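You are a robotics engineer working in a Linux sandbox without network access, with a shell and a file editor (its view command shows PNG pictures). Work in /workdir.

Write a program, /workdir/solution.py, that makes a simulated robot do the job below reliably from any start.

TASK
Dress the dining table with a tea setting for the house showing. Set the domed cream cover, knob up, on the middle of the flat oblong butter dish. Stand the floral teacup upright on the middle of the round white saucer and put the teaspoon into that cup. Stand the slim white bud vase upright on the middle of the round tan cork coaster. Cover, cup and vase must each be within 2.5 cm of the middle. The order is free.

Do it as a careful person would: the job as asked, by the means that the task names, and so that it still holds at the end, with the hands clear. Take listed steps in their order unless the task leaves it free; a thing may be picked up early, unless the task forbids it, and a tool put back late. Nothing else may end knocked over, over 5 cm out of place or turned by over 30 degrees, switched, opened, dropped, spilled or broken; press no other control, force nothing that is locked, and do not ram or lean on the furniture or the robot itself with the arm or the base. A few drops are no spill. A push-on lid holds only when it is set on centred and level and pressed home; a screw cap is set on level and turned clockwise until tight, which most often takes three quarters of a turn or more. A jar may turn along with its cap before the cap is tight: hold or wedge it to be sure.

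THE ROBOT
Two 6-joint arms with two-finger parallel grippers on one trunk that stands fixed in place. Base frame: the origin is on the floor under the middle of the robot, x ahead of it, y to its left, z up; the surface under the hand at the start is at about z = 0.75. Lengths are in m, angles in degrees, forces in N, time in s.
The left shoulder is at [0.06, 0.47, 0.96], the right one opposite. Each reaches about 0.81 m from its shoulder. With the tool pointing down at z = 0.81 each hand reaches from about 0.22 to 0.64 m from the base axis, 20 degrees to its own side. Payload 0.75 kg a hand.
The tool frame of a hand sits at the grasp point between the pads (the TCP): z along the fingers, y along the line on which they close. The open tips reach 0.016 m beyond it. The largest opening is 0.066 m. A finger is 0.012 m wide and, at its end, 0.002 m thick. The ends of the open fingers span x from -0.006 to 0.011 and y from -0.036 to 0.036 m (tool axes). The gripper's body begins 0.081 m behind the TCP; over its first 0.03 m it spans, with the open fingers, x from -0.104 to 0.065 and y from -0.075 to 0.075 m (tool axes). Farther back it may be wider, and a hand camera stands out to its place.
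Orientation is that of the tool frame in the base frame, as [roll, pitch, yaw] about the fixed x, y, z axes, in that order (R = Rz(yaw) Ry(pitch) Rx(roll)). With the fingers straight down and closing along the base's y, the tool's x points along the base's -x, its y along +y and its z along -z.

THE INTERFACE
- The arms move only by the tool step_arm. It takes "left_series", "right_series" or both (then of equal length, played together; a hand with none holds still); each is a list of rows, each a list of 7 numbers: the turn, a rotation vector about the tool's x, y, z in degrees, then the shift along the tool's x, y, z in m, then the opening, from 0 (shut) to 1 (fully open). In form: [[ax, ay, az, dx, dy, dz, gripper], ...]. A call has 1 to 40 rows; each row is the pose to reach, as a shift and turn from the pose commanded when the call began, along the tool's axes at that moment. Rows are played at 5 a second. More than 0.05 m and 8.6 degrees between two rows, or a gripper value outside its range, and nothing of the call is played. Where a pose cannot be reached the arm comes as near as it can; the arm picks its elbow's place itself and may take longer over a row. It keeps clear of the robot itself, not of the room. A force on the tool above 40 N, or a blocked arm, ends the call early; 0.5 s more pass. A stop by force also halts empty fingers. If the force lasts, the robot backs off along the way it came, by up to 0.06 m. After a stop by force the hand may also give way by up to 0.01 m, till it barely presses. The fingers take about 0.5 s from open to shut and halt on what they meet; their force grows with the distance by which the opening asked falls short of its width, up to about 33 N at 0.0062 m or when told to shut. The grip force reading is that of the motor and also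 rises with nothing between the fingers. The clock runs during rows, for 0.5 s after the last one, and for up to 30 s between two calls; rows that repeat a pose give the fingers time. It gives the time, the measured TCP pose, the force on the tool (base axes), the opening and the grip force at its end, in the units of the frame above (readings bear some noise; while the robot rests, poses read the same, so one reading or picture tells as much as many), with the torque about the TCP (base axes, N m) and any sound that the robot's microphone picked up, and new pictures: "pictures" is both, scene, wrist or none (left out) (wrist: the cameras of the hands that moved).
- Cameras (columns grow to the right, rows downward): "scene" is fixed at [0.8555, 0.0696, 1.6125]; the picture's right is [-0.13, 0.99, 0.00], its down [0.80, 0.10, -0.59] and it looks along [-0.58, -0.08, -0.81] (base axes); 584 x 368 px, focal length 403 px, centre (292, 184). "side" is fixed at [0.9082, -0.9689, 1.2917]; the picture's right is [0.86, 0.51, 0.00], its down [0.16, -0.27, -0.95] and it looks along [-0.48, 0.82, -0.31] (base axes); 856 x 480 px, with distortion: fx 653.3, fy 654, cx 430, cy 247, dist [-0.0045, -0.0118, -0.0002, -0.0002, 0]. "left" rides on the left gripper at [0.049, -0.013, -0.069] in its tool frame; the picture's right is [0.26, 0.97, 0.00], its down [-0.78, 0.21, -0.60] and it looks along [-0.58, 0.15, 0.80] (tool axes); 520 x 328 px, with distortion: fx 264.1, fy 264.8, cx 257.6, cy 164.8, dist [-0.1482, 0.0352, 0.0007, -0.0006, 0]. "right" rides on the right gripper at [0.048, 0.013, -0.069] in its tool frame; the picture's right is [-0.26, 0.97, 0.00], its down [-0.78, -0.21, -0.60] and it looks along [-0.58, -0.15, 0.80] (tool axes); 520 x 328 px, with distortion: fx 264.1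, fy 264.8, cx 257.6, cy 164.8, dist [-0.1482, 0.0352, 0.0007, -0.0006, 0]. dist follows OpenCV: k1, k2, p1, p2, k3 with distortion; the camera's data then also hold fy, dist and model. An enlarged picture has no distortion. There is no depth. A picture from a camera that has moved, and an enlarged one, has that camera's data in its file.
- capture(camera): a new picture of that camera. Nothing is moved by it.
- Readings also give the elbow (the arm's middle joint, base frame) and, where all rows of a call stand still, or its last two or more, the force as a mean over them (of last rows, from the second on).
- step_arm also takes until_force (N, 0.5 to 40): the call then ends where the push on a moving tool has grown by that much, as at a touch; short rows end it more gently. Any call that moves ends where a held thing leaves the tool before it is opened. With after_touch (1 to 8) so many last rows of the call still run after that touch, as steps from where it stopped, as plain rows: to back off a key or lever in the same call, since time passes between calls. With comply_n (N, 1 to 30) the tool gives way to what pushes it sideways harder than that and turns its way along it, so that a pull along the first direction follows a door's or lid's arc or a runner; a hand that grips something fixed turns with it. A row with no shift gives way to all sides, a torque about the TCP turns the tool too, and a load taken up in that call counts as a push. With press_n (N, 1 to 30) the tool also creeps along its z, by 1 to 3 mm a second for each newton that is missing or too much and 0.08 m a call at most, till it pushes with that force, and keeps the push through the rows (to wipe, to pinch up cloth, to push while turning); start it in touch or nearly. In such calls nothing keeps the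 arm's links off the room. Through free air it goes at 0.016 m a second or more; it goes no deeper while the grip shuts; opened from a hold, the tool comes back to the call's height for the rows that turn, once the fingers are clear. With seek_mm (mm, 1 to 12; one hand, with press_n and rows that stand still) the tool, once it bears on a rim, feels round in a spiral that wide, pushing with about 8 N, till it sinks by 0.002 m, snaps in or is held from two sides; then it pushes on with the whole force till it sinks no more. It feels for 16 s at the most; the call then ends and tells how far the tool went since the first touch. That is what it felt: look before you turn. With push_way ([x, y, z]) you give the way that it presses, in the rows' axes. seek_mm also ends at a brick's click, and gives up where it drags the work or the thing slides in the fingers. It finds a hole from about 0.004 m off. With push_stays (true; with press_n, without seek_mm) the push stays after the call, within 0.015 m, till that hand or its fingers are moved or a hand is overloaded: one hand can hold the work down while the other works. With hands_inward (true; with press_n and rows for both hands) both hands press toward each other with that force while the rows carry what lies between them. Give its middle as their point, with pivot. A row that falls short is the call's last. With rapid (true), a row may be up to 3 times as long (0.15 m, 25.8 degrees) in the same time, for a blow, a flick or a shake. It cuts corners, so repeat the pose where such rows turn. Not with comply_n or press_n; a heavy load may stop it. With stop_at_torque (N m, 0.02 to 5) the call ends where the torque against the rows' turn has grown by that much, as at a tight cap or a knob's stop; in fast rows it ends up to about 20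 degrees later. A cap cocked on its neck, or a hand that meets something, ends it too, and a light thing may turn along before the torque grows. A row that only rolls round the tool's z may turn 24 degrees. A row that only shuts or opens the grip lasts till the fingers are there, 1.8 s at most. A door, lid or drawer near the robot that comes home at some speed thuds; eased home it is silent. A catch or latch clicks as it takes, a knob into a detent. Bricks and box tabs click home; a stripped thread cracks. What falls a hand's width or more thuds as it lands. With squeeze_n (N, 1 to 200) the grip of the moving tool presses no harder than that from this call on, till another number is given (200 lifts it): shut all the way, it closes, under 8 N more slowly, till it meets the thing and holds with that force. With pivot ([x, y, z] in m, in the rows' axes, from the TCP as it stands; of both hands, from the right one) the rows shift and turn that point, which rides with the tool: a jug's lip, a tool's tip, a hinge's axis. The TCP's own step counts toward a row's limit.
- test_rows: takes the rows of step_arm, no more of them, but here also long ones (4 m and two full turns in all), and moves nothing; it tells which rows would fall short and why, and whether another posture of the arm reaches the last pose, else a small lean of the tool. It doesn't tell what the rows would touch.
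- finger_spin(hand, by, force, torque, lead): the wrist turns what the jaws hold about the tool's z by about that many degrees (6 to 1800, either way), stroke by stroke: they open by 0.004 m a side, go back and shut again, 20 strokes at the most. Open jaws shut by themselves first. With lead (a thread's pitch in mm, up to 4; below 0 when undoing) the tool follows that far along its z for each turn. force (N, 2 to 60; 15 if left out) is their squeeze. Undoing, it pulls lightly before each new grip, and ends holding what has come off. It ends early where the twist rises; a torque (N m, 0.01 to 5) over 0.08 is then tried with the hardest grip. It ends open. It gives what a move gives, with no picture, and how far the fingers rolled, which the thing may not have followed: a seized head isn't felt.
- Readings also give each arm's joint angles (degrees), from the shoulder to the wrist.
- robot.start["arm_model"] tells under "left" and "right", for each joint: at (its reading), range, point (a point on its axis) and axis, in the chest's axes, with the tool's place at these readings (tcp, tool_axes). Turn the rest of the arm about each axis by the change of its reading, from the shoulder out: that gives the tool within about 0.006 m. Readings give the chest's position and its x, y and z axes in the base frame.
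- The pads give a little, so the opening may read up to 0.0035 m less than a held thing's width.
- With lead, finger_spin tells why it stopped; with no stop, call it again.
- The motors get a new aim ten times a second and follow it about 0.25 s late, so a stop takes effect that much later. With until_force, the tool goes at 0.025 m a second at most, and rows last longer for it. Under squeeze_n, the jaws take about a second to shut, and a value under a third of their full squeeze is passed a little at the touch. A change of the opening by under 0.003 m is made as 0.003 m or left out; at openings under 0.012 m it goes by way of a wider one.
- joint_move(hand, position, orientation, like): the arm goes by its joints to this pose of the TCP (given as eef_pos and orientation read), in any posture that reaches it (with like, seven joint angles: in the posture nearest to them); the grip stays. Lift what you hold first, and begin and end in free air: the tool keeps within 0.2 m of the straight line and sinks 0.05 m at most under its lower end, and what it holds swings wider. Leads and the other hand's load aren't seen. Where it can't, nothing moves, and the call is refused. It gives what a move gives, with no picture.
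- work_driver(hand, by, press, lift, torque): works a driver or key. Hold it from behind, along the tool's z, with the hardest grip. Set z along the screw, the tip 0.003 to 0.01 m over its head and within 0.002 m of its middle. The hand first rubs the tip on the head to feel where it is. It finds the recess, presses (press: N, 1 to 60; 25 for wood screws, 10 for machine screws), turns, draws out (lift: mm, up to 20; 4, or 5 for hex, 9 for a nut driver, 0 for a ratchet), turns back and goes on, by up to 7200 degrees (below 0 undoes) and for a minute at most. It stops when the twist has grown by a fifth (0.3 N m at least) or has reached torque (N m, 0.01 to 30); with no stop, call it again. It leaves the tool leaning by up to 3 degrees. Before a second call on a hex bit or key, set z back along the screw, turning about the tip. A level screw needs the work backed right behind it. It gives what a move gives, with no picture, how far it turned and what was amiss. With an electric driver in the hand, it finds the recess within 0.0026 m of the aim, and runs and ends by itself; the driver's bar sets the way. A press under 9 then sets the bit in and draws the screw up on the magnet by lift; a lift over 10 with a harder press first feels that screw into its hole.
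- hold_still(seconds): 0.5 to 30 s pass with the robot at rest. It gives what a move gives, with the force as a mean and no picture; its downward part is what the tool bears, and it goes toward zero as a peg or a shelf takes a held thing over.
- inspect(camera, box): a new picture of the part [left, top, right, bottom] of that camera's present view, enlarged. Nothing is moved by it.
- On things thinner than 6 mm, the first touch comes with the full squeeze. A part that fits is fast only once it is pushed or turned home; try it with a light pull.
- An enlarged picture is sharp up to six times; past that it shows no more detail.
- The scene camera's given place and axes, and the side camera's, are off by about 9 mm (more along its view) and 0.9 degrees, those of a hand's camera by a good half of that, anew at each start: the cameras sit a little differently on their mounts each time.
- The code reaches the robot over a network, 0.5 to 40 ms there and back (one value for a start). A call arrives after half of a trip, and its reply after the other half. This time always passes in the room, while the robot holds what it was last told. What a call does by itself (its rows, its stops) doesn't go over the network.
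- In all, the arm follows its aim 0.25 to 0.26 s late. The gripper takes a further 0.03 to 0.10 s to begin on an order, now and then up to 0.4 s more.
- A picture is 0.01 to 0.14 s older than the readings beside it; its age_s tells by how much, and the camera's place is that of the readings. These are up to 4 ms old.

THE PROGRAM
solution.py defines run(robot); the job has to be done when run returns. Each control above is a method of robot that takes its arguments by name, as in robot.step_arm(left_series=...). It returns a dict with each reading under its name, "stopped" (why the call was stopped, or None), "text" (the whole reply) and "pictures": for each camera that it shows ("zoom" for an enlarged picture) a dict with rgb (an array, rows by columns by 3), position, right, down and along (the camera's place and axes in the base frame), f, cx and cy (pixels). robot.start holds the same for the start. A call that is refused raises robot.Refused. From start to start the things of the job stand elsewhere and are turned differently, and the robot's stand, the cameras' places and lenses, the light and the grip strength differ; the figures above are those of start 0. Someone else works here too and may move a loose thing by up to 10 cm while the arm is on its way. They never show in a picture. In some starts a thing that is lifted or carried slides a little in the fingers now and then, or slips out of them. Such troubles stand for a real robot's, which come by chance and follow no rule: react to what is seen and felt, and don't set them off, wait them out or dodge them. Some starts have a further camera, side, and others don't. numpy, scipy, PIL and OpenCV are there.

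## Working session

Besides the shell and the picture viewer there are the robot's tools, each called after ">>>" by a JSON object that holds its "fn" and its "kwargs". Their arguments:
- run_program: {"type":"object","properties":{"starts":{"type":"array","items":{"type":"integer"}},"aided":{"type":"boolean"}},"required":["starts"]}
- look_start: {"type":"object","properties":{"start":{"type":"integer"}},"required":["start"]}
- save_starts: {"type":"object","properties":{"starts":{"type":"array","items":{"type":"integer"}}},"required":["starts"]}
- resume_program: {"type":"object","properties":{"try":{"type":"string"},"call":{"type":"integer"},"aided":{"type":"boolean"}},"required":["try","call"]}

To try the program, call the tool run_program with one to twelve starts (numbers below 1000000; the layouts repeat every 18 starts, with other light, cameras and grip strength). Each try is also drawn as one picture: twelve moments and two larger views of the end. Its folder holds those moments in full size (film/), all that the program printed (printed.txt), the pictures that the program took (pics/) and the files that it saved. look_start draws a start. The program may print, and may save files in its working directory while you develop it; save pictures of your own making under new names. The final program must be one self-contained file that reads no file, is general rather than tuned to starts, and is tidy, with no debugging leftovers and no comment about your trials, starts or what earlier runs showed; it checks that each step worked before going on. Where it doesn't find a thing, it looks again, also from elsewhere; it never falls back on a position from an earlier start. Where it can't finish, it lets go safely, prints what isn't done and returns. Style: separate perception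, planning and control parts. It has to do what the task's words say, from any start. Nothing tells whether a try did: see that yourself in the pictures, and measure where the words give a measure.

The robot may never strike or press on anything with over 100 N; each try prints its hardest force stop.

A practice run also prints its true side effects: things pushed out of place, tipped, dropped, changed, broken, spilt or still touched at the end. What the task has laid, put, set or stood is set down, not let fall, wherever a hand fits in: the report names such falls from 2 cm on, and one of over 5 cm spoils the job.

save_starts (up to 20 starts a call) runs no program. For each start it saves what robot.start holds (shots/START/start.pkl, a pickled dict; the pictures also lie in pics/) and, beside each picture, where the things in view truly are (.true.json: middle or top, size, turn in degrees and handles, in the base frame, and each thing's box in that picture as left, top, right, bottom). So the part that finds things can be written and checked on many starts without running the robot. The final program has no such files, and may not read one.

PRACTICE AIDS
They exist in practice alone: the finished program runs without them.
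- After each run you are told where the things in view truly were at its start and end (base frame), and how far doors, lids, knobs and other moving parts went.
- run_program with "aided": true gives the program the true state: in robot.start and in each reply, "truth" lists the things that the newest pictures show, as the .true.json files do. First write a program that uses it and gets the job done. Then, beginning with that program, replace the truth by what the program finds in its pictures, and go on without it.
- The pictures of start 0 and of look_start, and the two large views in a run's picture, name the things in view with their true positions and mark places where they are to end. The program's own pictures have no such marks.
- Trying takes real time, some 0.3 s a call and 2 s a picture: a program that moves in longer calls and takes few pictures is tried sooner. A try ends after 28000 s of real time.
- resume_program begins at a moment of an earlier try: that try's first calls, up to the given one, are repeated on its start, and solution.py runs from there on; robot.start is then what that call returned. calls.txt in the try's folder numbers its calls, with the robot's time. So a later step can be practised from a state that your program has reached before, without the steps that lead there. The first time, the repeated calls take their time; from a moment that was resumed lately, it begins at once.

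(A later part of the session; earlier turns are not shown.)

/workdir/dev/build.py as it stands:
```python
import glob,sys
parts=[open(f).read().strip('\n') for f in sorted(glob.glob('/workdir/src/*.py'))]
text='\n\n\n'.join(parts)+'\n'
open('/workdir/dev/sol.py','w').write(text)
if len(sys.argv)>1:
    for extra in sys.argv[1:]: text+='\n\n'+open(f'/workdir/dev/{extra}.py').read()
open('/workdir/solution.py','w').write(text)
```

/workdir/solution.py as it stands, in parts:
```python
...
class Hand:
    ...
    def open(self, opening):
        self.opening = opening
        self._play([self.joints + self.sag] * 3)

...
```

```bash
cd /workdir; diff -ru /tmp/src_v10 src | head -500
```

```text
diff -ru /tmp/src_v10/10_shapes.py src/10_shapes.py
--- /tmp/src_v10/10_shapes.py	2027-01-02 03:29:17.157622421 +0000
+++ src/10_shapes.py	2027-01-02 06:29:34.081017062 +0000
@@ -130,7 +130,7 @@
 FLOORS = {"dish": 0.006, "saucer": 0.005, "coaster": 0.006}       # the heights at which they bear a thing
 BRIMS = {"dish": 0.013, "saucer": 0.036, "coaster": 0.001}        # the widths of the slopes around these floors
 BASES = {"cover": "dish", "cup": "saucer", "spoon": "cup", "vase": "coaster"}
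-SPOON_BOWL, SPOON_TIP = np.array([0.047, 0, 0.005]), np.array([0.070, 0, 0.009])
+SPOON_END, SPOON_BOWL, SPOON_TIP = np.array([(-0.070, 0, 0.002), (0.047, 0, 0.005), (0.070, 0, 0.009)])
 
 # The ways in which a thing can rest on the table, the proper one first.
 RESTS = {name: [np.eye(4)] for name in SHAPES}
diff -ru /tmp/src_v10/20_perception.py src/20_perception.py
--- /tmp/src_v10/20_perception.py	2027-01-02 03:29:17.157641881 +0000
+++ src/20_perception.py	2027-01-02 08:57:06.489467948 +0000
@@ -111,6 +111,11 @@
         gap = (length(self.image - ground) / (length(ground) + 100)) ** 2
         return cv2.GaussianBlur(gap / (gap + 0.1 ** 2) * self.valid, (0, 0), 0.7)
 
+    def note_change(self, earlier):
+        """Keep what is new since an earlier image, but for broad changes such as the arms' shadows."""
+        growth = np.clip(self.image - earlier + 128.5, 0, 255).astype(np.uint8)
+        self.change = self.contrast_with(earlier + cv2.medianBlur(growth, 25) - 128)
+
     def contrast(self, pixel_size):
         """The contrast of each pixel with the few centimetres around it."""
         window = int(np.clip(0.003 / pixel_size, 1, 8)) * 16 + 1
diff -ru /tmp/src_v10/25_scene.py src/25_scene.py
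--- /tmp/src_v10/25_scene.py	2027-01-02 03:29:17.157671501 +0000
+++ src/25_scene.py	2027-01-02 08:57:06.492580487 +0000
@@ -25,10 +25,8 @@
     return pose
 
 
-def settled(name, pose, poses):
-    """The pose in which a thing comes to rest from this one, tipped by the flat things that it lies on."""
-    if name == "spoon" and in_cup(pose, poses):
-        return pose
+def laid_on_top(name, pose, poses):
+    """The pose in which a thing comes to rest here from above, tipped by the flat things that it lies on."""
     shape, pose = SHAPES[name], rest_of(name, pose)
     if name in FLOORS:
         return pose
@@ -42,6 +40,33 @@
     return tipped @ frame(-centre) @ pose
 
 
+def bowl_height(spoon):
+    return carry(spoon, SHAPES["spoon"].solids[-1].corners)[:, 2].min() - TABLE_Z
+
+
+def lies_low(spoon, poses):
+    """Whether the spoon lies on nothing but the table; it may reach a little under a rim."""
+    return (bowl_height(spoon) < 0.003 and carry(spoon, SPOON_END)[2] < TABLE_Z + 0.006 and
+            floor_under(carry(spoon, SHAPES["spoon"].corners), poses, -0.012).max() == TABLE_Z)
+
+
+def dipped(spoon, degrees):
+    """The spoon with its bowl on the table and its handle lowered, as over the table's edge."""
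+    pose = frame(rotation=turn("yz", (-degrees, yaw_of(spoon)))) @ RESTS["spoon"][int(spoon[2, 2] < 0)]
+    x, y, _ = carry(spoon, SPOON_BOWL) - carry(pose, SPOON_BOWL)
+    return shifted(pose, (x, y, -bowl_height(pose)))
+
+
+def settled(name, pose, poses):
+    """The pose in which a thing comes to rest from this one."""
+    if name == "spoon" and in_cup(pose, poses):
+        return pose
+    if name == "spoon" and lies_low(pose, poses):
+        dip = np.degrees(np.arcsin(pose[2, 0]) - np.arcsin(dipped(pose, 0)[2, 0]))
+        return dipped(pose, dip if dip > 2.5 else 0)
+    return laid_on_top(name, pose, poses)
+
+
 def angle_between(pose, other):
     return np.degrees(length(difference(pose, other)[3:]))
 
@@ -113,6 +138,7 @@
         self.overview = self.before_spoon = None          # the scene camera's last survey; that before the spoon left
         self.unseen = {}                                  # things that have gone missing since the last survey
         self.refuted = {name: [] for name in SHAPES}      # poses at which a close look did not find the thing
+        self.misses = []                                  # tool poses at which the fingers shut on nothing
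 
     # ---- pictures
 
@@ -236,9 +262,10 @@
         if name == "spoon" and in_cup(pose, others):   # it mirrors the cup and stands out less, but it must be new
             unchanged = self.overview.change is not None and novelty(self.overview, name, poses) < 0.12
             on_edges *= 0.7 if unchanged else 1.15
-        elif name == "spoon":   # thin as it is, it also fits along the edges of other things, but those are not new
-            crowded = 1 - 0.2 * crowding(views[0], name, poses)
-            on_edges *= np.interp(novelty(self.overview, name, poses), (0.25, 0.55), (crowded, 1.2))
+        elif name == "spoon":   # thin as it is, it also fits the edges of things and table, but those are not new
+            far_out = name in self.handled and inset(carry(pose, SPOON_BOWL), self.table_points) < -0.015
+            doubt = max(crowding(views[0], name, poses), far_out)
+            on_edges *= np.interp(novelty(self.overview, name, poses), (0.25, 0.55), (1 - 0.2 * doubt, 1.2))
             on_edges *= max(evidence(view, name, poses)[0] for view in views) ** 0.3
         return on_edges * 0.88 ** sum(apart(pose, refuted) < 0.03 for refuted in self.refuted[name])
 
@@ -257,8 +284,11 @@
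         avoided = {other: at for other, at in others.items() if other not in FLOORS or name not in self.handled}
         for pose in [pose for rest in rests for pose in search(view, name, rest, spots, avoided)]:
             sight = view.pose[:3, 3] - pose[:3, 3]
-            rise = difference(settled(name, pose, others), pose)[2]
-            poses.append(shifted(pose, rise * sight / max(sight[2], 0.1)))
+            rise = difference(laid_on_top(name, pose, others), pose)[2]
+            poses.append(laid_on_top(name, shifted(pose, rise * sight / max(sight[2], 0.1)), others))
+            if name == "spoon" and name in self.handled and lies_low(pose, others):
+                under_rim, near_edge = rise > 0.001, inset(carry(pose, SPOON_END), self.table_points) < -0.02
+                poses += [dipped(pose, degrees) for degrees in [0] * int(under_rim) + [7, 16] * int(near_edge)]
         if name in self.poses and name != "spoon":   # the search passes over places that are half hidden
             belief = resting_belief(name, self.poses[name], others, 0.015, 10)
             leap(belief, matcher([view], {name: belief}, others))
@@ -349,7 +379,7 @@
         """With the hands out of the way, check every thing and search for those that are missing."""
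         known, self.overview, views = set(self.poses), self.view("scene"), []
         if self.before_spoon is not None:
-            self.overview.change = self.overview.contrast_with(self.before_spoon)
+            self.overview.note_change(self.before_spoon)
         for view in (self.overview, self.view("left"), self.view("right")):
             views.append(view)
             self.align(view)
@@ -365,7 +395,8 @@
                 self.recover(views, name, thorough=True)
         self.commit(views, self.register(views, 0.02))
         self.unseen = {}
-        footprints = [carry(pose, 0.8 * SHAPES[name].corners)[:, :2] for name, pose in self.poses.items()]
+        footprints = [carry(pose, 0.8 * SHAPES[name].corners)[:, :2] for name, pose in self.poses.items()
+                      if name not in self.dropped]
         self.table_points = np.vstack([self.table_points] + footprints)
 
     def find_landmarks(self, views):
diff -ru /tmp/src_v10/35_planning.py src/35_planning.py
--- /tmp/src_v10/35_planning.py	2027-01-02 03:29:17.157571501 +0000
+++ src/35_planning.py	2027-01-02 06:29:34.099809961 +0000
@@ -58,13 +58,14 @@
     "cup": [rim_grasp(bearing, side, 42) for bearing in range(60, 301, 15) for side in (1, -1)],
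     "spoon": spoon_grasps((-0.030, 0, 0.004), range(-45, 46, 15), (-25, -13, 0, 13, 25)) +
              spoon_grasps((-0.052, 0, 0.001), (-25, 0, 25), (-15, 0, 15)) +
+             spoon_grasps((0.014, 0, 0.012), (-30, -15, 0, 15, 30), (-7, 0, 7)) +
              spoon_grasps((0.046, 0, 0.008), (-30, -15, 0, 15, 30), (-10, 0, 10)),
 }
 
 
 def part_of(name, grasp):
     """What the fingers take with this grasp."""
-    return "bowl" if name == "spoon" and grasp[0, 3] > 0.025 else name
+    return "bowl" if name == "spoon" and grasp[0, 3] > 0.03 else name
 
 
 def seats(name, poses):
@@ -211,6 +212,12 @@
         """A thing that has gone missing may well be where it was."""
         return Room({**self.scene.unseen, **self.poses}, [name, *riders(name, self.poses)])
 
+    def in_vain(self, name, tool):
+        """A part of the spoon that was missed twice is not where it seems to be; another part may be."""
+        tips = (PAD_X, 0, TIP_Z)
+        return name == "spoon" and sum(length(carry(tool, tips) - carry(miss, tips)) < 0.03
+                                       for miss in self.scene.misses) >= 2
+
     def hand_fits(self, hand, name, pose, grasp, margin):
         """Whether the open hand can come to and go from a grasp of the thing at this pose."""
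         others = Room({**self.poses, **placed(name, pose, riders(name, self.poses))}, [name, *FLOORS])
@@ -218,7 +225,7 @@
         near = backed_off(tool, NEAR)
         tools = [tool, backed_off(tool, NEAR / 2), near] + line(near, hover_over(hand, tool))[1::2]
         joints, within = hand.joints_for(tools)
-        if not within.all() or abs(np.diff(joints, axis=0)).max() > 0.6:
+        if not within.all() or abs(np.diff(joints, axis=0)).max() > 0.6 or self.in_vain(name, tool):
             return False
         opening = opening_for(part_of(name, grasp), tool, self.poses)
         if room_below(tool, opening, self.poses) < -0.003 or not others.clears(fingers(tool, 0), 0.3 * margin):
diff -ru /tmp/src_v10/40_control.py src/40_control.py
--- /tmp/src_v10/40_control.py	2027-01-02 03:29:17.157689921 +0000
+++ src/40_control.py	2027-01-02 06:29:34.100488121 +0000
@@ -6,7 +6,7 @@
 ROW_SHIFT, ROW_TURN = 0.028, np.radians(6.0)                 # the most that a row moves at full pace
 SQUEEZE = 30
 HELD_WIDTHS = {"cover": (0.008, 0.030), "vase": (0.018, 0.061), "cup": (0.0012, 0.009),
-               "spoon": (0.0012, 0.013), "bowl": (0.018, 0.032)}
+               "spoon": (0.0008, 0.013), "bowl": (0.018, 0.032)}
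 
 
 class Setback(Exception):
diff -ru /tmp/src_v10/50_task.py src/50_task.py
--- /tmp/src_v10/50_task.py	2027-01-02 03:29:17.157705301 +0000
+++ src/50_task.py	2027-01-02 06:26:27.605010897 +0000
@@ -79,6 +79,7 @@
         hand.reach(target(), 0.2)
     hand.shut()
     if not hand.has_hold():
+        scene.misses.append(hand.pose)
         raise Setback(f"the fingers missed the {name}")
     scene.picked_up(hand, name)
     hand.forget(0.5)
@@ -138,10 +139,11 @@
     hand.forget(0.5)
 
 
-def put_back(scene, hand):
-    """Take the held thing to where it came from, and set it down as it hangs."""
-    name = hand.held
-    hand.go(Planner(scene).safest_path(hand, scene.last_seen[name]), 0.6)
+def put_away(scene, hand, intended):
+    """Take the held thing to its stopover, or else to where it came from, and set it down as it hangs."""
+    name, planner = hand.held, Planner(scene)
+    stopover = is_stopover(name, intended) and planner.has_room(name, intended, 0.005)
+    hand.go(planner.safest_path(hand, intended if stopover else scene.last_seen[name]), 0.6)
     corners = carry(hand.pose @ hand.grip, SHAPES[name].corners)
     drop = min((corners[:, 2] - floor_under(corners, scene.poses)).min() + 0.002,
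                room_below(hand.pose, hand.width, scene.poses))
@@ -149,7 +151,7 @@
 
 
 def deliver(scene, hand, intended):
-    """Set the held thing down at its goal or, failing that, where it came from. The hand ends empty."""
+    """Set the held thing down at its goal or, failing that, on the table. The hand ends empty."""
     for attempt in range(CARRY_TRIES + 1):
         try:
             if attempt:
@@ -162,7 +164,7 @@
                 check_hold(scene, hand)
                 set_down(scene, hand, bring(scene, hand, intended))
             else:
-                put_back(scene, hand)
+                put_away(scene, hand, intended)
         except Setback as setback:
             print(setback)
         if not hand.held:
```

```bash
cd /workdir; python3 dev/build.py; wc -l solution.py; awk 'length>120' solution.py | wc -l; python3 -m pyflakes solution.py 2>&1 | head; grep -n -i -E "open\(|pickle|truth|debug|np\.save|imwrite|start [0-9]|trial [0-9]" solution.py | head; python3 -c "import ast;ast.parse(open('solution.py').read());print('ok')"; cp solution.py /tmp/solution_final2.py; rm -rf /tmp/src_v11; cp -r src /tmp/src_v11
```

```text
2033 solution.py
0
python3.13: No module named pyflakes
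924:        """Bring a camera's belief near the truth: by the resting things, and by its hand's load in other views."""
1825:    def open(self, opening):
1859:        hand.open(min(hand.width + 0.03, FULL_OPENING))
1893:    hand.open(hand.opening)   # eases the push, which would jam the fingers as they shut
1976:    hand.open(opening)
ok
```

>>> {"fn": "run_program", "kwargs": {"starts": [230,231,232]}}

```text
start 230: the program ran to its end; ended at 288 s after 173 calls; force stops 0; side effects: none; picture: runs/046_start230/film.png
truly, at the start (base frame, m): butter dish lid middle [0.586, 0.293, 0.787], turned 90.0 degrees; butter dish top [0.562, 0.066, 0.756], turned -170.0 degrees; floral teacup middle [0.316, 0.194, 0.783], turned 0.0 degrees; saucer top [0.351, 0.06, 0.755], turned 0.0 degrees; teaspoon middle [0.331, -0.05, 0.757], turned 0.0 degrees; bud vase middle [0.544, -0.121, 0.825], turned -72.0 degrees; coaster top [0.389, -0.206, 0.756], turned 128.0 degrees; gold-rimmed saucer middle [0.351, 0.06, 0.759], turned 0.0 degrees; coaster middle [0.389, -0.206, 0.753], turned 128.0 degrees; butter dish middle [0.562, 0.066, 0.758], turned -170.0 degrees
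truly, at the end (base frame, m): butter dish lid middle [0.563, 0.067, 0.794], turned 10.0 degrees; butter dish top [0.562, 0.066, 0.756], turned -170.0 degrees; floral teacup middle [0.361, 0.062, 0.788], turned -1.0 degrees; saucer top [0.351, 0.06, 0.755], turned 0.0 degrees; teaspoon middle [0.317, 0.069, 0.811], turned -14.0 degrees; bud vase middle [0.388, -0.208, 0.831], turned -72.0 degrees; coaster top [0.389, -0.206, 0.756], turned 128.0 degrees; coaster middle [0.389, -0.206, 0.753], turned 128.0 degrees
done: set the cover on the butter dish
done: stand the cup on the saucer
done: put the spoon into the cup
done: stand the vase on the coaster

start 231: the program ran to its end; ended at 301 s after 169 calls; force stops 0; side effects: none; picture: runs/046_start231/film.png
truly, at the start (base frame, m): butter dish lid middle [0.592, 0.312, 0.787], turned 90.0 degrees; butter dish top [0.609, -0.013, 0.756], turned 98.0 degrees; floral teacup middle [0.545, 0.172, 0.783], turned 0.0 degrees; saucer top [0.359, 0.133, 0.755], turned 98.0 degrees; teaspoon middle [0.384, -0.019, 0.757], turned -23.0 degrees; bud vase middle [0.596, -0.276, 0.825], turned 33.0 degrees; coaster top [0.424, -0.291, 0.756], turned 165.0 degrees; coaster middle [0.424, -0.291, 0.753], turned 165.0 degrees; gold-rimmed saucer middle [0.359, 0.133, 0.759], turned 98.0 degrees; butter dish middle [0.609, -0.013, 0.758], turned 98.0 degrees
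truly, at the end (base frame, m): butter dish lid middle [0.613, -0.013, 0.794], turned 96.0 degrees; butter dish top [0.609, -0.013, 0.756], turned 98.0 degrees; floral teacup middle [0.371, 0.133, 0.788], turned 4.0 degrees; saucer top [0.359, 0.133, 0.755], turned 98.0 degrees; teaspoon middle [0.329, 0.124, 0.81], turned 17.0 degrees; bud vase middle [0.423, -0.291, 0.831], turned 37.0 degrees; coaster top [0.424, -0.291, 0.756], turned 165.0 degrees; coaster middle [0.424, -0.291, 0.753], turned 165.0 degrees
done: set the cover on the butter dish
done: stand the cup on the saucer
done: put the spoon into the cup
done: stand the vase on the coaster

start 232: the program ran to its end; ended at 288 s after 179 calls; force stops 0; side effects: none; picture: runs/046_start232/film.png
truly, at the start (base frame, m): butter dish lid middle [0.525, 0.286, 0.787], turned 90.0 degrees; butter dish top [0.532, 0.003, 0.756], turned 95.0 degrees; floral teacup middle [0.314, 0.343, 0.783], turned 0.0 degrees; saucer top [0.339, 0.06, 0.755], turned 0.0 degrees; teaspoon middle [0.319, -0.05, 0.757], turned 0.0 degrees; bud vase middle [0.496, -0.257, 0.825], turned -82.0 degrees; coaster top [0.347, -0.217, 0.756], turned 33.0 degrees; coaster middle [0.347, -0.217, 0.753], turned 33.0 degrees; gold-rimmed saucer middle [0.339, 0.06, 0.759], turned 0.0 degrees; butter dish middle [0.532, 0.003, 0.758], turned 95.0 degrees
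truly, at the end (base frame, m): butter dish lid middle [0.532, 0.0, 0.794], turned 95.0 degrees; butter dish top [0.532, 0.003, 0.756], turned 95.0 degrees; floral teacup middle [0.351, 0.059, 0.788], turned 0.0 degrees; saucer top [0.339, 0.06, 0.755], turned 0.0 degrees; teaspoon middle [0.307, 0.06, 0.81], turned 0.0 degrees; bud vase middle [0.347, -0.216, 0.831], turned -82.0 degrees; coaster top [0.347, -0.217, 0.756], turned 33.0 degrees; coaster middle [0.347, -0.217, 0.753], turned 33.0 degrees
the table has changed on the way to the cover
done: set the cover on the butter dish
done: stand the cup on the saucer
done: put the spoon into the cup
done: stand the vase on the coaster
```

```bash
cd /workdir/dev; cat t_lost.py; cat t_edge.py; wc -l /tmp/cup.txt; head -3 /tmp/cup.txt; ls /tmp/cup* /tmp/*cup*.txt 2>/dev/null
```

```text
from again import *
for p in open(sys.argv[1]).read().split():
    t=time.process_time(); sc,d,args=load(p); T=d['truth']['spoon']
    if '043_' in p or '031_start16' in p: sc.table_points=sc.table_points[sc.table_points[:,0]>0.275]
    if os.environ.get('FRESH'): sc.poses.pop('spoon',None)
    try: sc.survey()
    except Exception as e: print(p[14:],'ERR',repr(e)); continue
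    out=f"{p[14:-4]} z {T['centre'][2]:.3f} t {T.get('tilt',0):3d} |"
    if 'spoon' in sc.poses:
        P=sc.poses['spoon']; e=errors(sc.poses,d['truth'])['spoon']
        out+=f" {'ok' if length(e)<15 else 'WRONG'} {length(e):.0f} dz {e[2]:.0f} t {tilt_of(P):.0f} c {sc.credence(sc.views,'spoon',P):.2f} n {novelty(sc.overview,'spoon',sc.poses):.2f}"
    else: out+=' none'
    print(out,f'{time.process_time()-t:.0f}s',flush=True)
from again import *
import sol
_f=Scene.find
def f(self,views,name,spots,*a):
    t=time.process_time(); P,c=_f(self,views,name,spots,*a)
    if name=='spoon': print('     find',len(spots),None if P is None else (np.round(P[:3,3]*1e3),round(yaw_of(P)),round(tilt_of(P))),'%.2f'%c,'%.0fs'%(time.process_time()-t))
    return P,c
if os.environ.get('V'): Scene.find=f
for p in sys.argv[1:]:
    t=time.process_time(); sc,d,args=load(p)
    if os.environ.get('FRESH'): sc.poses.pop('spoon',None); sc.refuted['spoon']=[]
    if "043_" in p or "031_" in p: sc.table_points=sc.table_points[sc.table_points[:,0]>0.275]
    sc.result=getattr(sc,d['kind'])(*args); T=d['truth']['spoon']
    out=f"{p[-24:]} {d['kind']} true yaw {T['yaw']} tilt {T.get('tilt')} -> "
    if 'spoon' in sc.poses:
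        P=sc.poses['spoon']; out+=f"{errors(sc.poses,d['truth'])['spoon']} yaw {yaw_of(P):.0f} tilt {tilt_of(P):.0f} ev {[round(evidence(v,'spoon',sc.poses)[1],2) for v in sc.views]}"
        if d['kind']=='survey' and not in_cup(P,sc.poses):
            for h in sc.hands.values(): h.tried=[]
            for e in EFFORTS:
                r=Planner(sc,*e).plan('spoon')
                if r: out+=f" plan {e} {r[0].side} grasp x {r[1][0,3]*1e3:.0f} tilt {180-tilt_of(P@r[1]):.0f} open {opening_for(part_of('spoon',r[1]),P@r[1],sc.poses)} {'via' if is_stopover('spoon',r[2]) else ''}"; break
            else: out+=' NO PLAN'
    print(out,f'{time.process_time()-t:.0f}s',flush=True)
montage([draw(v,sc.fitted) for v in sc.views],2,'/tmp/again.png')
100 /tmp/cup.txt
/workdir/runs/014_start11/state32.pkl
/workdir/runs/014_start13/state33.pkl
/workdir/runs/014_start16/state25.pkl
/tmp/cup.txt
/tmp/cup.txt
```

View /workdir/runs/046_start231/film.png

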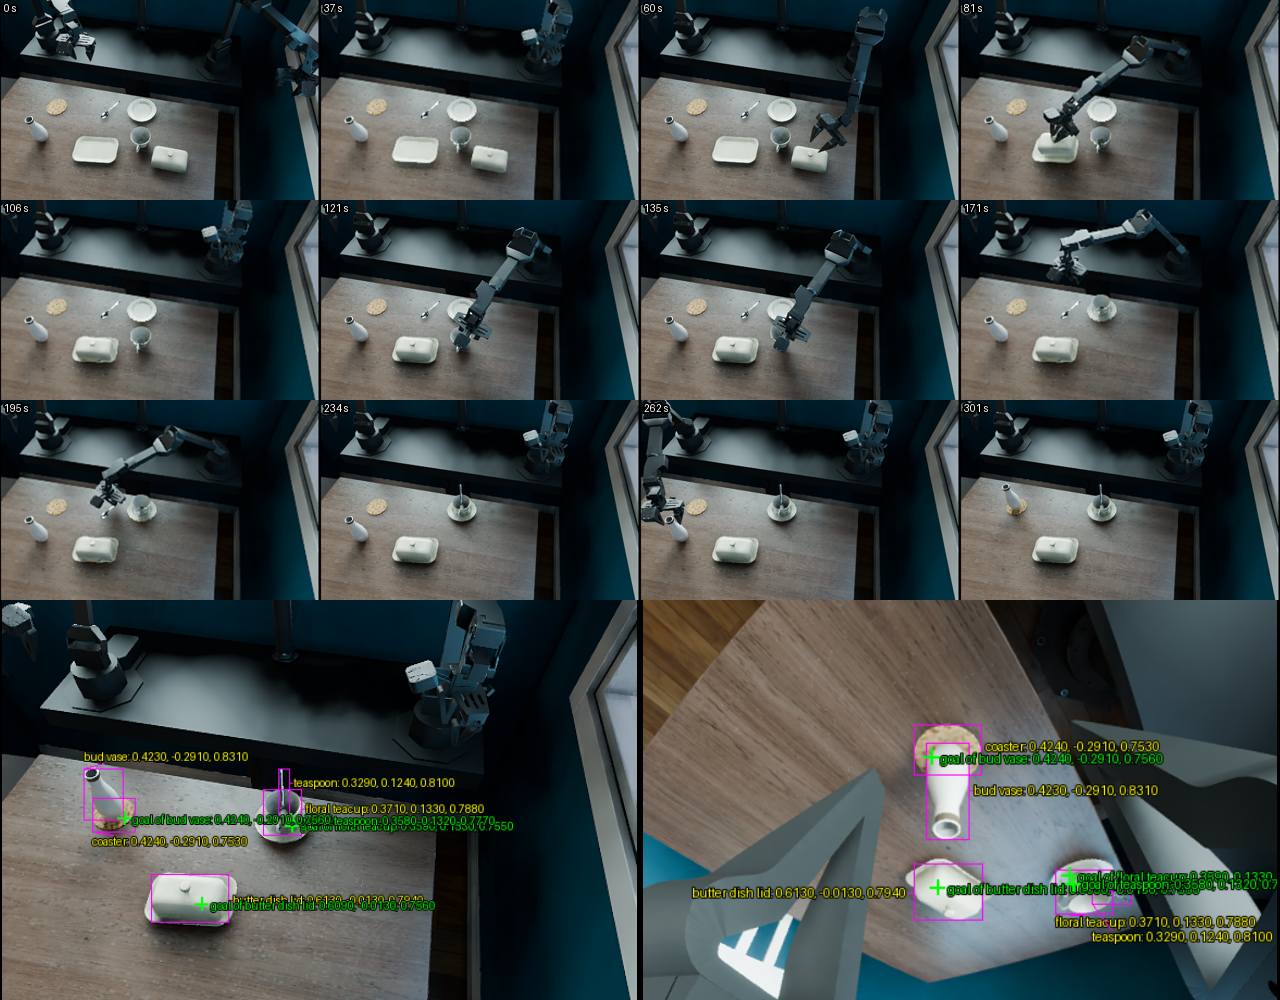

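```bash
cd /workdir/dev && export OMP_NUM_THREADS=1 && ls /tmp/old | head -20 && (cd /tmp/old && FRESH=1 timeout 3000 python3 t_lost.py /tmp/cup.txt > /tmp/cup_old.txt 2>&1 &) ; FRESH=1 timeout 3000 python3 t_lost.py /tmp/cup.txt > /tmp/cup_new.txt 2>&1; sleep 30; wc -l /tmp/cup_old.txt /tmp/cup_new.txt
```

```text
again.py
sol.py
t_edge.py
t_lost.py
util.py
Still running in the background as job /tmp/bash_jobs.1000/3c8732ecd061 (pid 21458).
```

```bash
cat /tmp/bash_jobs.1000/3c8732ecd061/rc 2>/dev/null; wc -l /tmp/cup_old.txt /tmp/cup_new.txt; ps aux | grep t_lost | grep -v grep; cmp /workdir/solution.py /tmp/solution_final2.py && echo same
```

```text
  43 /tmp/cup_old.txt
  42 /tmp/cup_new.txt
  85 total
agent    21464  0.0  0.0   7696  3268 ?        S    21:21   0:00 timeout 3000 python3 t_lost.py /tmp/cup.txt
agent    21466  0.0  0.0   7696  3304 ?        S    21:21   0:00 timeout 3000 python3 t_lost.py /tmp/cup.txt
same
```

```bash
sleep 570; wc -l /tmp/cup_old.txt /tmp/cup_new.txt
```

```text
  100 /tmp/cup_old.txt
  100 /tmp/cup_new.txt
  200 total
```

```bash
for f in old new; do echo $f; awk '{for(i=1;i<=NF;i++) if($i=="|") print $(i+1)}' /tmp/cup_$f.txt | sort | uniq -c; done; paste -d'\n' /tmp/cup_old.txt /tmp/cup_new.txt | awk 'NR%2==1{a=$0;next} {if (a !~ /\| ok/ || $0 !~ /\| ok/) {print "old",a; print "new",$0}}'; echo; awk '{for(i=1;i<=NF;i++) if($i=="n") print $(i+1)}' /tmp/cup_new.txt | sort -n | head -12 | tr '\n' ' '; echo; awk '{for(i=1;i<=NF;i++) if($i=="c") print $(i+1)}' /tmp/cup_new.txt | sort -n | head -12 | tr '\n' ' '; echo;  awk '{for(i=1;i<=NF;i++) if($i=="c") print $(i+1)}' /tmp/cup_old.txt | sort -n | head -12 | tr '\n' ' '
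```

```text
old
      1 WRONG
      3 none
     96 ok
new
      3 none
     97 ok
old 014_start31/state45 z 0.805 t  48 | none 68s
new 014_start31/state45 z 0.805 t  48 | none 72s
old 018_start48/state28 z 0.812 t  50 | none 76s
new 018_start48/state28 z 0.812 t  50 | none 81s
old 025_start7/state77 z 0.810 t  48 | WRONG 218 dz -52 t 178 c 0.72 n 0.01 50s
new 025_start7/state77 z 0.810 t  48 | ok 6 dz -4 t 54 c 0.76 n 0.37 52s
old 026_start148/state25 z 0.811 t  50 | none 72s
new 026_start148/state25 z 0.811 t  50 | none 75s

0.25 0.31 0.33 0.35 0.36 0.36 0.37 0.37 0.37 0.38 0.39 0.40 
0.56 0.62 0.62 0.66 0.67 0.67 0.67 0.67 0.67 0.68 0.68 0.68 
0.56 0.62 0.62 0.66 0.67 0.67 0.67 0.67 0.67 0.68 0.68 0.68 
```

```bash
cd /workdir/dev; export OMP_NUM_THREADS=1; (V=1 python3 t_edge.py ../runs/045_start5/state40.pkl > /tmp/e40.txt 2>&1 &); FRESH=1 V=1 python3 t_edge.py ../runs/045_start5/state51.pkl; sleep 20; cat /tmp/e40.txt
```

```text
     find 4 (array([ 229., -151.,  741.]), -71, 13) 0.52 6s
     find 4 None 0.00 3s
     find 45 (array([ 238., -193.,  750.]), 82, 0) 0.45 41s
     find 4 (array([331.,  53., 805.]), -100, 56) 0.90 3s
s/045_start5/state51.pkl survey true yaw 16.0 tilt 18 -> [ 35.  134.6  52.2] yaw -99 tilt 57 ev [0.74, 0.0, 0.0] 55s
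     find 4 (array([300., -77., 765.]), 10, 161) 0.56 5s
s/045_start5/state40.pkl look true yaw 16.0 tilt 18 -> [-3.8  0.3 -0.2] yaw 20 tilt 0 ev [0.45, 0.47] 6s
```

```bash
cd /workdir/dev; cat again.py; grep -n "before_spoon" ../src/*.py; sed -n 240,300p ../src/25_scene.py; tail -25 ../runs/045_start5/printed.txt | cut -c1-200
```

```text
"""Replay a recorded look or survey with the present code."""
from util import *
import sol,glob,re,os
np.set_printoptions(suppress=True,precision=1,linewidth=220)
MID={'cover':(0,0,.0372),'cup':(.0143,0,.033),'vase':(0,0,.075),'spoon':(0,0,.0068),'dish':(0,0,.0075),'saucer':(0,0,.0078),'coaster':(0,0,.003)}
def unpack(p): return {**p,'rgb':cv2.imdecode(p['png'],1)}
class Robot:
    def __init__(s,d,start): s.calls,s.start,s.made=d['calls'],start,0
    def capture(s,camera):
        for k,kw,p in s.calls:
            if k=='capture' and kw['camera']==camera: return {'pictures':{camera:unpack(p)}}
        raise KeyError(camera)
    def inspect(s,camera,box):
        box=np.array(box,float); zs=[(abs(np.array(kw['box'])-box).max(),p) for k,kw,p in s.calls if k=='inspect']
        best=min(zs,key=lambda z:z[0],default=None)
        if best and best[0]<0.25*(box[3]-box[1]): return {'pictures':{'zoom':unpack(best[1])}}
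        s.made+=1
        try: p=s.capture(camera)['pictures'][camera]
        except KeyError: return {'pictures':{'zoom':unpack(best[1])}}
        k=p['rgb'].shape[0]/(box[3]-box[1]); l,t,r,b=box.astype(int)
        return {'pictures':{'zoom':{**p,'rgb':cv2.resize(p['rgb'][t:b,l:r],None,fx=k,fy=k,interpolation=cv2.INTER_CUBIC),'f':p['f']*k,'cx':(p['cx']-l)*k,'cy':(p['cy']-t)*k}}}
def load(path):
    d=pickle.load(open(path,'rb')); st=pickle.loads(d['state']); r=Robot(d,st.pop('start'))
    hands={}
    for side,v in st.pop('hands').items():
        h=hands[side]=Hand.__new__(Hand); h.__dict__.update(v); h.robot,h.arm=r,Arm(r.start,side)
    r.start['pictures']={k:{**p,'rgb':np.zeros(p['rgb'],np.uint8)} for k,p in st.pop('lenses').items()}
    sc=Scene(r,hands)
    for k,(pose,prior,doubt) in st.pop('fixed').items(): sc.fixed[k]=Belief(prior,doubt); sc.fixed[k].pose=pose
    o,b=st.pop('overview'),st.pop('before_spoon'); sc.__dict__.update(st)
    if b is not None: sc.before_spoon=cv2.imdecode(b,1).astype(np.float32)
    if o:
        sc.overview=View(unpack(o[0]),Belief(o[1])); sc.overview.camera='scene'
        if o[2] and hasattr(View,'note_change'): sc.overview.note_change(sc.before_spoon)
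        elif o[2]: sc.overview.change=sc.overview.contrast_with(sc.before_spoon)
    if not any(kw['camera']=='side' for _,kw,_ in d['calls']): sc.fixed.pop('side',None)
    commit=sc.commit
    def c(views,poses): sc.views,sc.fitted=views,poses; commit(views,poses)
    sc.commit=c
    args=[hands[d['args'][0]]]+d['args'][1:] if d['args'] else []
    return sc,d,args
def again(path):
    sc,d,args=load(path); sc.result=getattr(sc,d['kind'])(*args); return sc,d,args
def errors(poses,truth):
    e={k:(carry(poses[k],MID[k])-truth[k]['centre'])*1e3 for k in poses if k in truth}
    g=np.median(list(e.values()),0)*[1,1,0]
    return {k:x-g for k,x in e.items()}
def report(sc,d):
    s=' '.join(f"{n[:3]}:"+'/'.join(('%d'%(e*100) if s>0.15 else '-') for s,e in [evidence(v,n,sc.fitted) for v in sc.views]) for n in sc.fitted)
    return s+' | '+' '.join(f"{k[:3]}{x} t{tilt_of(sc.fitted[k]):.0f}/{d['truth'][k].get('tilt',0)}" for k,x in errors(sc.fitted,d['truth']).items() if length(x)>3)
if __name__=='__main__':
    for p in sys.argv[1:]:
        t=time.process_time(); sc,d,args=again(p); print(p,d['kind'],d['args'][:2],'was',d['result'],'now',sc.result,report(sc,d),f'{time.process_time()-t:.1f}s')
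    montage([draw(v,sc.fitted) for v in sc.views],2,'/tmp/again.png')
../src/25_scene.py:138:        self.overview = self.before_spoon = None          # the scene camera's last survey; that before the spoon left
../src/25_scene.py:177:            self.before_spoon, self.overview.change = self.overview.image, None
../src/25_scene.py:381:        if self.before_spoon is not None:
../src/25_scene.py:382:            self.overview.note_change(self.before_spoon)
            if camera in self.fixed:
                leeway = np.diag(spread(5e-4, 0.05) ** 2)
                self.fixed[camera] = Belief(view.carrier.pose, view.carrier.covariance + leeway)
                continue
            hand = self.hands[camera]
            hand.learn(view.carrier)
            if hand.held:
                hand.grip = inverse(hand.pose) @ poses[hand.held]

    # ---- finding

    def others(self, name):
        return {other: pose for other, pose in self.everything().items() if other != name}

    def credence(self, views, name, pose):
        """The support for a thing at a pose, less for what speaks against that pose."""
        others = self.others(name)
        poses = {**others, name: pose}
        shown, on_edges = support(views, name, poses)
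        if shown < 0.3 or overlaps(name, pose, others):
            return 0.0
        on_edges *= tone_match(views[0], name, poses)
        if name == "spoon" and in_cup(pose, others):   # it mirrors the cup and stands out less, but it must be new
            unchanged = self.overview.change is not None and novelty(self.overview, name, poses) < 0.12
            on_edges *= 0.7 if unchanged else 1.15
        elif name == "spoon":   # thin as it is, it also fits the edges of things and table, but those are not new
            far_out = name in self.handled and inset(carry(pose, SPOON_BOWL), self.table_points) < -0.015
            doubt = max(crowding(views[0], name, poses), far_out)
            on_edges *= np.interp(novelty(self.overview, name, poses), (0.25, 0.55), (1 - 0.2 * doubt, 1.2))
            on_edges *= max(evidence(view, name, poses)[0] for view in views) ** 0.3
        return on_edges * 0.88 ** sum(apart(pose, refuted) < 0.03 for refuted in self.refuted[name])

    def refined(self, views, name, pose):
        """The pose near this one that fits the views best, and its credence."""
        others = self.others(name)
        for slacks in ((3, 2), (2, 1.5, 1.5)):
            belief = resting_belief(name, settled(name, pose, others), others, 0.01, 15)
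            adjust([belief], matcher(views, {name: belief}, others), slacks)
            pose = belief.pose
        return pose, self.credence(views, name, pose)

    def trials(self, view, name, spots, rests):
        """Poses at which the view may show the thing, on the table or on what else is there."""
        others, poses = self.others(name), []
        avoided = {other: at for other, at in others.items() if other not in FLOORS or name not in self.handled}
        for pose in [pose for rest in rests for pose in search(view, name, rest, spots, avoided)]:
            sight = view.pose[:3, 3] - pose[:3, 3]
            rise = difference(laid_on_top(name, pose, others), pose)[2]
            poses.append(laid_on_top(name, shifted(pose, rise * sight / max(sight[2], 0.1)), others))
            if name == "spoon" and name in self.handled and lies_low(pose, others):
                under_rim, near_edge = rise > 0.001, inset(carry(pose, SPOON_END), self.table_points) < -0.02
                poses += [dipped(pose, degrees) for degrees in [0] * int(under_rim) + [7, 16] * int(near_edge)]
        if name in self.poses and name != "spoon":   # the search passes over places that are half hidden
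            belief = resting_belief(name, self.poses[name], others, 0.015, 10)
            leap(belief, matcher([view], {name: belief}, others))
            poses.append(belief.pose)
        lying = name not in self.handled or (name in self.poses and not in_cup(self.poses[name], others))
        if name == "spoon" and not lying and "cup" in others and length(spots - others["cup"][:2, 3]).min() < SPOT:
            leaning = [others["cup"] @ spoon_in_cup(azimuth, roll, leaning=True)
                       for azimuth in range(0, 360, 4) for roll in (0, 180)]
            poses.append(max(leaning, key=lambda pose: evidence(view, name, {**others, name: pose})[1]))
the right arm did not finish a move: stopped in row 3 (right hand): the force on the tool passed its limit at 40 N (the readings are from after the stop); the commanded pose is now the measured one
own drop of the spoon
the table has changed on the way to the spoon
done: set the cover on the butter dish
done: stand the cup on the saucer
NOT done: put the spoon into the cup
done: stand the vase on the coaster
end: cover 4 cup 3 spoon 110 vase 0
looks 53 cpu 240
```

View /tmp/again.png

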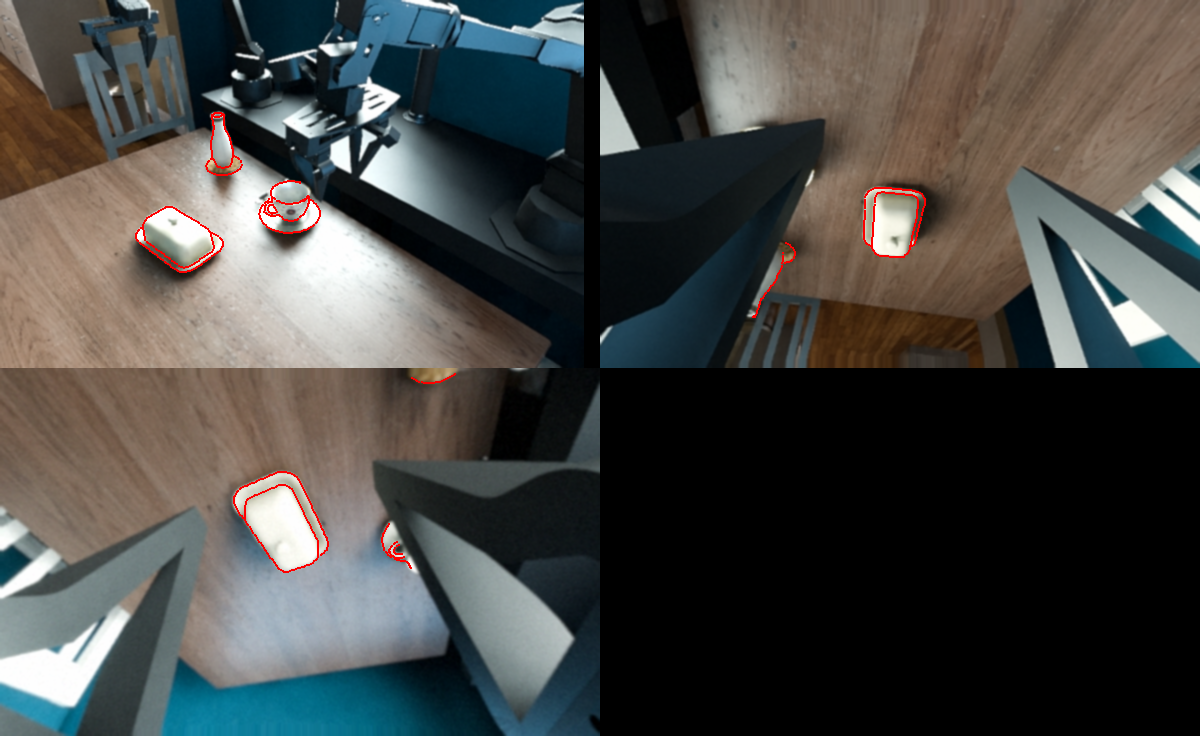

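```bash
cd /workdir/dev; export OMP_NUM_THREADS=1; sed -n 300,425p ../src/25_scene.py; grep -n "def draw" -A14 util.py; grep -n "def support" -A14 ../src/*.py;  grep -n "def novelty" -A14 ../src/*.py; grep -n "def evidence" -A16 ../src/*.py
```

```text
            poses.append(max(leaning, key=lambda pose: evidence(view, name, {**others, name: pose})[1]))
        return poses

    def find(self, views, name, spots, rests, judges=()):
        """The likeliest pose of a thing near the spots in the views, and its credence in them and the judges."""
        trials = [pose for view in views for pose in self.trials(view, name, spots, rests)]
        views = [*views, *judges]
        found = sorted((self.refined(views, name, pose) for pose in trials), key=lambda pair: -pair[1])
        if name == "spoon":
            found = self._from_close(views, name, [pose for pose, credence in found if credence > 0.45])
        pose, credence = found[0] if found else (None, 0.0)
        if name == "cup" and credence > LIKELY:
            pose = self._turned_to_handle(views, pose)
        return pose, credence

    def _turned_to_handle(self, views, cup):
        """The cup's turn shows only in its handle, so try them all; in doubt it has not turned."""
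        views, former = views + [self.view("scene", cup[:3, 3], 0.09)], self.last_seen.get("cup", cup)

        def score(pose):
            as_before = abs(wrapped(yaw_of(pose) - yaw_of(former))) < 15
            return sum(explained(view, "cup", {**self.everything(), "cup": pose}) for view in views) + 0.02 * as_before
        cup = self.refined(views, "cup", cup)[0]
        return max((cup @ frame(rotation=turn("z", yaw)) for yaw in range(0, 360, 10)), key=score)

    def _from_close(self, views, name, poses):
        """Judge the poses at the first few places again, with an enlarged picture of each place."""
        found, places = [], []
        for pose in poses:
            if len(places) < 4 and all(apart(pose, place) > 0.02 for place in places):
                places.append(pose)
                closer = views + [self.view("scene", pose[:3, 3], 0.09)]
                found += [self.refined(closer, name, near) for near in poses if apart(near, pose) <= 0.02]
                if max(credence for _, credence in found) > SURE:
                    break
        return sorted(found, key=lambda pair: -pair[1])

    def follow(self, views, watched, poses, least):
        """Search again for things that the views don't show where they were; tells whether that changed any.

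        A watched thing is searched for at any doubt, another only if it has clearly gone. One that has less
        than the least support, and is not found nearby either, counts as missing.
        """
        changed = False
        for name in [name for name in SHAPES if name in self.poses and (name in watched or name != "spoon")]:
            shown, on_edges = support(views, name, poses)
            if shown > 0.35 and on_edges < (SURE if name in watched else 0.5):
                pose, better = self.find(views, name, spots_near(self.poses[name]), self.rests(name))
                if better > max(LIKELY, on_edges + 0.1, self.credence(views, name, poses[name]) + 0.1):
                    self.poses[name], changed = pose, True
                elif on_edges < least:
                    self.unseen[name], changed = self.poses.pop(name), True
        return changed

    def rests(self, name):
        """A thing that the robot has not yet handled is expected the right way up."""
        return RESTS[name] if name in self.handled else RESTS[name][:1]

    def look(self, hand, subject, point=None):
        """Look with a hand's camera and the scene camera; tells whether the subject is where it is believed."""
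        views = [self.view("scene", point), self.view(hand.side)]
        poses = self.fit(views)
        if self.follow(views, [BASES[subject] if hand.held else subject], poses, 0.4):
            poses = self.fit(views)
        if hand.held and any(shown > 0.15 and on_edges < SURE
                             for shown, on_edges in (evidence(view, subject, poses) for view in views)):
            former, before = poses[subject], support(views, subject, poses)[1]
            poses = self.register(views, grip_doubt=3 * IN_GRIP)   # a longer slide needs better evidence
            if support(views, subject, poses)[1] < before + 0.03 + 0.01 * angle_between(poses[subject], former):
                poses = self.register(views)
        shown, on_edges = support(views, subject, poses) if subject in poses else (0, 0)
        seen = shown > 0.1 and on_edges > 0.5
        if seen or not hand.held:
            self.commit(views, poses)
        else:   # the fit is not to be trusted; the next one searches more widely
            hand.forget(2)
        return seen

    def survey(self):
        """With the hands out of the way, check every thing and search for those that are missing."""
        known, self.overview, views = set(self.poses), self.view("scene"), []
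        if self.before_spoon is not None:
            self.overview.note_change(self.before_spoon)
        for view in (self.overview, self.view("left"), self.view("right")):
            views.append(view)
            self.align(view)
            if not self.poses:
                self.find_landmarks(views)
            self.poses = self.register(views, 0.02)
        self.follow(views, known, self.poses, 0.5)
        if "side" in self.fixed and known and len(self.poses) < len(SHAPES):
            views.append(self.view("side"))
            self.align(views[-1])
        for name in SHAPES:
            if name not in self.poses or (name not in known and self.credence(views, name, self.poses[name]) < SURE):
                self.recover(views, name, thorough=True)
        self.commit(views, self.register(views, 0.02))
        self.unseen = {}
        footprints = [carry(pose, 0.8 * SHAPES[name].corners)[:, :2] for name, pose in self.poses.items()
                      if name not in self.dropped]
        self.table_points = np.vstack([self.table_points] + footprints)

    def find_landmarks(self, views):
        """Find things for the hand cameras to align by; doubtful ones again, once the rest have placed the camera."""
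        for _ in range(2):
            self.poses = {name: pose for name, pose in self.poses.items() if self.credence(views, name, pose) > SURE}
            for name in [name for name in SHAPES if name != "spoon" and name not in self.poses]:
                self.recover(views, name, thorough=False)
            self.poses = self.register(views, 0.02)

    def recover(self, views, name, thorough):
        """Search for a thing: near where it was, then anywhere and, if thorough, in enlarged pictures of all."""
        def enlarged(place, rests):
            tile = self.view("scene", (*place[:2, 3], TABLE_Z), 0.17)
            return self.find([tile], name, spots_near(place), rests, views)

        def searches():
            if name in self.poses:
                yield self.refined(views, name, self.poses.pop(name))
            if name in self.last_seen:
                yield self.find(views, name, spots_near(self.last_seen[name]), RESTS[name])
                yield enlarged(self.last_seen[name], RESTS[name])
            yield self.find(views[:3], name, WHOLE_TABLE, self.rests(name), views[3:])
            if thorough and best[1] < (SURE + LIKELY) / 2:
                for x, y in grid((0.33, 0.57), (-0.12, 0.12, -0.36, 0.36)):
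                    yield enlarged(standing(x, y), RESTS[name])
18:def draw(view,poses,scale=1,bodies=()):
19-    im=cv2.resize(np.clip(view.image,0,255).astype(np.uint8),None,fx=scale,fy=scale,interpolation=cv2.INTER_CUBIC)
20-    for solid,T in bodies:
21-        q=view.pixels(carry(T,solid.corners)); cv2.polylines(im,[cv2.convexHull(np.clip((q+0.5)*scale,-5000,5000).astype(np.int32))],True,(0,255,0))
22-    for name in poses:
23-        o=seen_outline(view,name,poses,150)
24-        for p in view.pixels(carry(poses[name],o.points)):
25-            x,y=np.round((p+0.5)*scale-0.5).astype(int)
26-            if 0<=x<im.shape[1] and 0<=y<im.shape[0]: im[y:y+2,x:x+2]=(255,0,0)
27-    return im
28-def montage(ims,cols,path,size=None):
29-    ims=[Image.fromarray(i) if not isinstance(i,Image.Image) else i for i in ims]
30-    w,h=size or (max(i.size[0] for i in ims),max(i.size[1] for i in ims))
31-    W=Image.new('RGB',(w*cols,h*((len(ims)+cols-1)//cols)))
32-    for j,i in enumerate(ims):
../src/20_perception.py:323:def support(views, name, poses):
../src/20_perception.py-324-    """The same over several views: the sum of the shares shown, and the mean share on edges."""
../src/20_perception.py-325-    shown, on_edges = np.transpose([evidence(view, name, poses) for view in views])
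../src/20_perception.py-326-    return shown.sum(), shown @ on_edges / max(shown.sum(), 1e-6)
../src/20_perception.py-327-
../src/20_perception.py-328-
../src/20_perception.py-329-def explained(view, name, poses):
../src/20_perception.py-330-    """The length of a thing's outline that lies on edges, beyond what would by chance."""
../src/20_perception.py-331-    outline = seen_outline(view, name, poses)
../src/20_perception.py-332-    seen = len(outline.points) * outline.step * view.pixel_size(poses[name][:3, 3])
../src/20_perception.py-333-    return seen * (evidence(view, name, poses)[1] - 0.4)
../src/20_perception.py-334-
../src/20_perception.py-335-
../src/20_perception.py-336-def seen_from_close(views, name, poses):
../src/20_perception.py-337-    return any(view.pixel_size(poses[name][:3, 3]) < 0.0016 and evidence(view, name, poses)[0] > 0.15 for view in views)
../src/20_perception.py:372:def novelty(view, name, poses):
../src/20_perception.py-373-    """How much the view has changed within the thing's outline, from 0 to 1."""
../src/20_perception.py-374-    changes = [] if view.change is None else within_outline(view, view.change, name, poses)
../src/20_perception.py-375-    return np.mean(changes) if len(changes) else 0.0
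../src/20_perception.py-376-
../src/20_perception.py-377-
../src/20_perception.py-378-def spoon_score(view, contrast, pose, moves):
../src/20_perception.py-379-    """For each move of the spoon, how much its bowl and its stem stand out, against what lies around them."""
../src/20_perception.py-380-    def mean(xs, ys, z):
../src/20_perception.py-381-        local = carry(inverse(view.pose) @ pose, grid(xs, ys, [z]) / 1000).astype(np.float32)
../src/20_perception.py-382-        return sample(contrast, view.project(local + moves)).mean(1)
../src/20_perception.py-383-    bowl = mean((32, 42, 52, 62), (-7, 0, 7), 8) - mean((35, 47, 60), (-25, 25), 4)
../src/20_perception.py-384-    stem = (mean((-66, -56, -46, -36), [0], 2) + mean((-25, -12, 0, 12), [0], 8)) / 2
../src/20_perception.py-385-    stem -= mean((-60, -35, -10, 10), (-15, 15), 2)
../src/20_perception.py-386-    beyond = mean((-105, -95, -85, 85, 95, 105), (-3, 3), 2)
../src/20_perception.py:307:def evidence(view, name, poses):
../src/20_perception.py-308-    """The share of a thing's outline that the view shows, and the share of that which lies on edges."""
../src/20_perception.py-309-    outline = seen_outline(view, name, poses)
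../src/20_perception.py-310-    if len(outline.points) < 8:
../src/20_perception.py-311-        return 0.0, 0.0
../src/20_perception.py-312-    pixels = view.pixels(carry(poses[name], outline.points))
../src/20_perception.py-313-    slack = np.clip(0.0008 / view.pixel_size(poses[name][:3, 3]), 0.7, 3.0)
../src/20_perception.py-314-    lines = pixels[:, None] + np.linspace(-slack, slack, 5)[:, None] * outline.normals[:, None]
../src/20_perception.py-315-    x, y = outline.normals.T[:, :, None]
../src/20_perception.py-316-    found = sample(view.directions(0.5), lines)
../src/20_perception.py-317-    along = (found[..., 0] * (x * x - y * y) + found[..., 1] * 2 * x * y).max(1)
../src/20_perception.py-318-    offsets, weights = outline.nearest_edges(view, pixels, 2.0 * slack)
../src/20_perception.py-319-    on_edge = np.clip(along / 0.6, 0, 1) * np.where(weights > 0, np.exp(-0.5 * (offsets / (2 * slack)) ** 2), 0)
../src/20_perception.py-320-    return min(1.0, len(outline.points) / outline.total), float(on_edge.mean())
../src/20_perception.py-321-
../src/20_perception.py-322-
../src/20_perception.py-323-def support(views, name, poses):
```

```bash
cd /workdir; sed -n 170,300p src/50_task.py
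```

```text
        if not hand.held:
            return
    let_go(scene, hand)


def run(robot):
    hands = {side: Hand(robot, side) for side in HANDS}
    scene = Scene(robot, hands)
    agenda, fruitless = Agenda(scene), 0
    for rounds_left in range(ROUNDS, -1, -1):
        try:
            look_around(scene, agenda.open_steps(), fruitless)
            if not agenda.open_steps() or fruitless == len(VIEWPOINTS) or not rounds_left:
                break
            step = agenda.advance() or (agenda.make_room() if fruitless else None)
            fruitless = 0 if step else fruitless + 1
            if step:
                name, hand, grasp, goal = step
                for other in hands.values():
                    withdraw(other, viewpoint(other))
                pick_up(scene, hand, name, grasp)
                deliver(scene, hand, goal)
        except Setback as setback:
            print(setback)
    for name, step in STEPS.items():
        print(("done: " if is_done(name, scene.poses) else "NOT done: ") + step)
```

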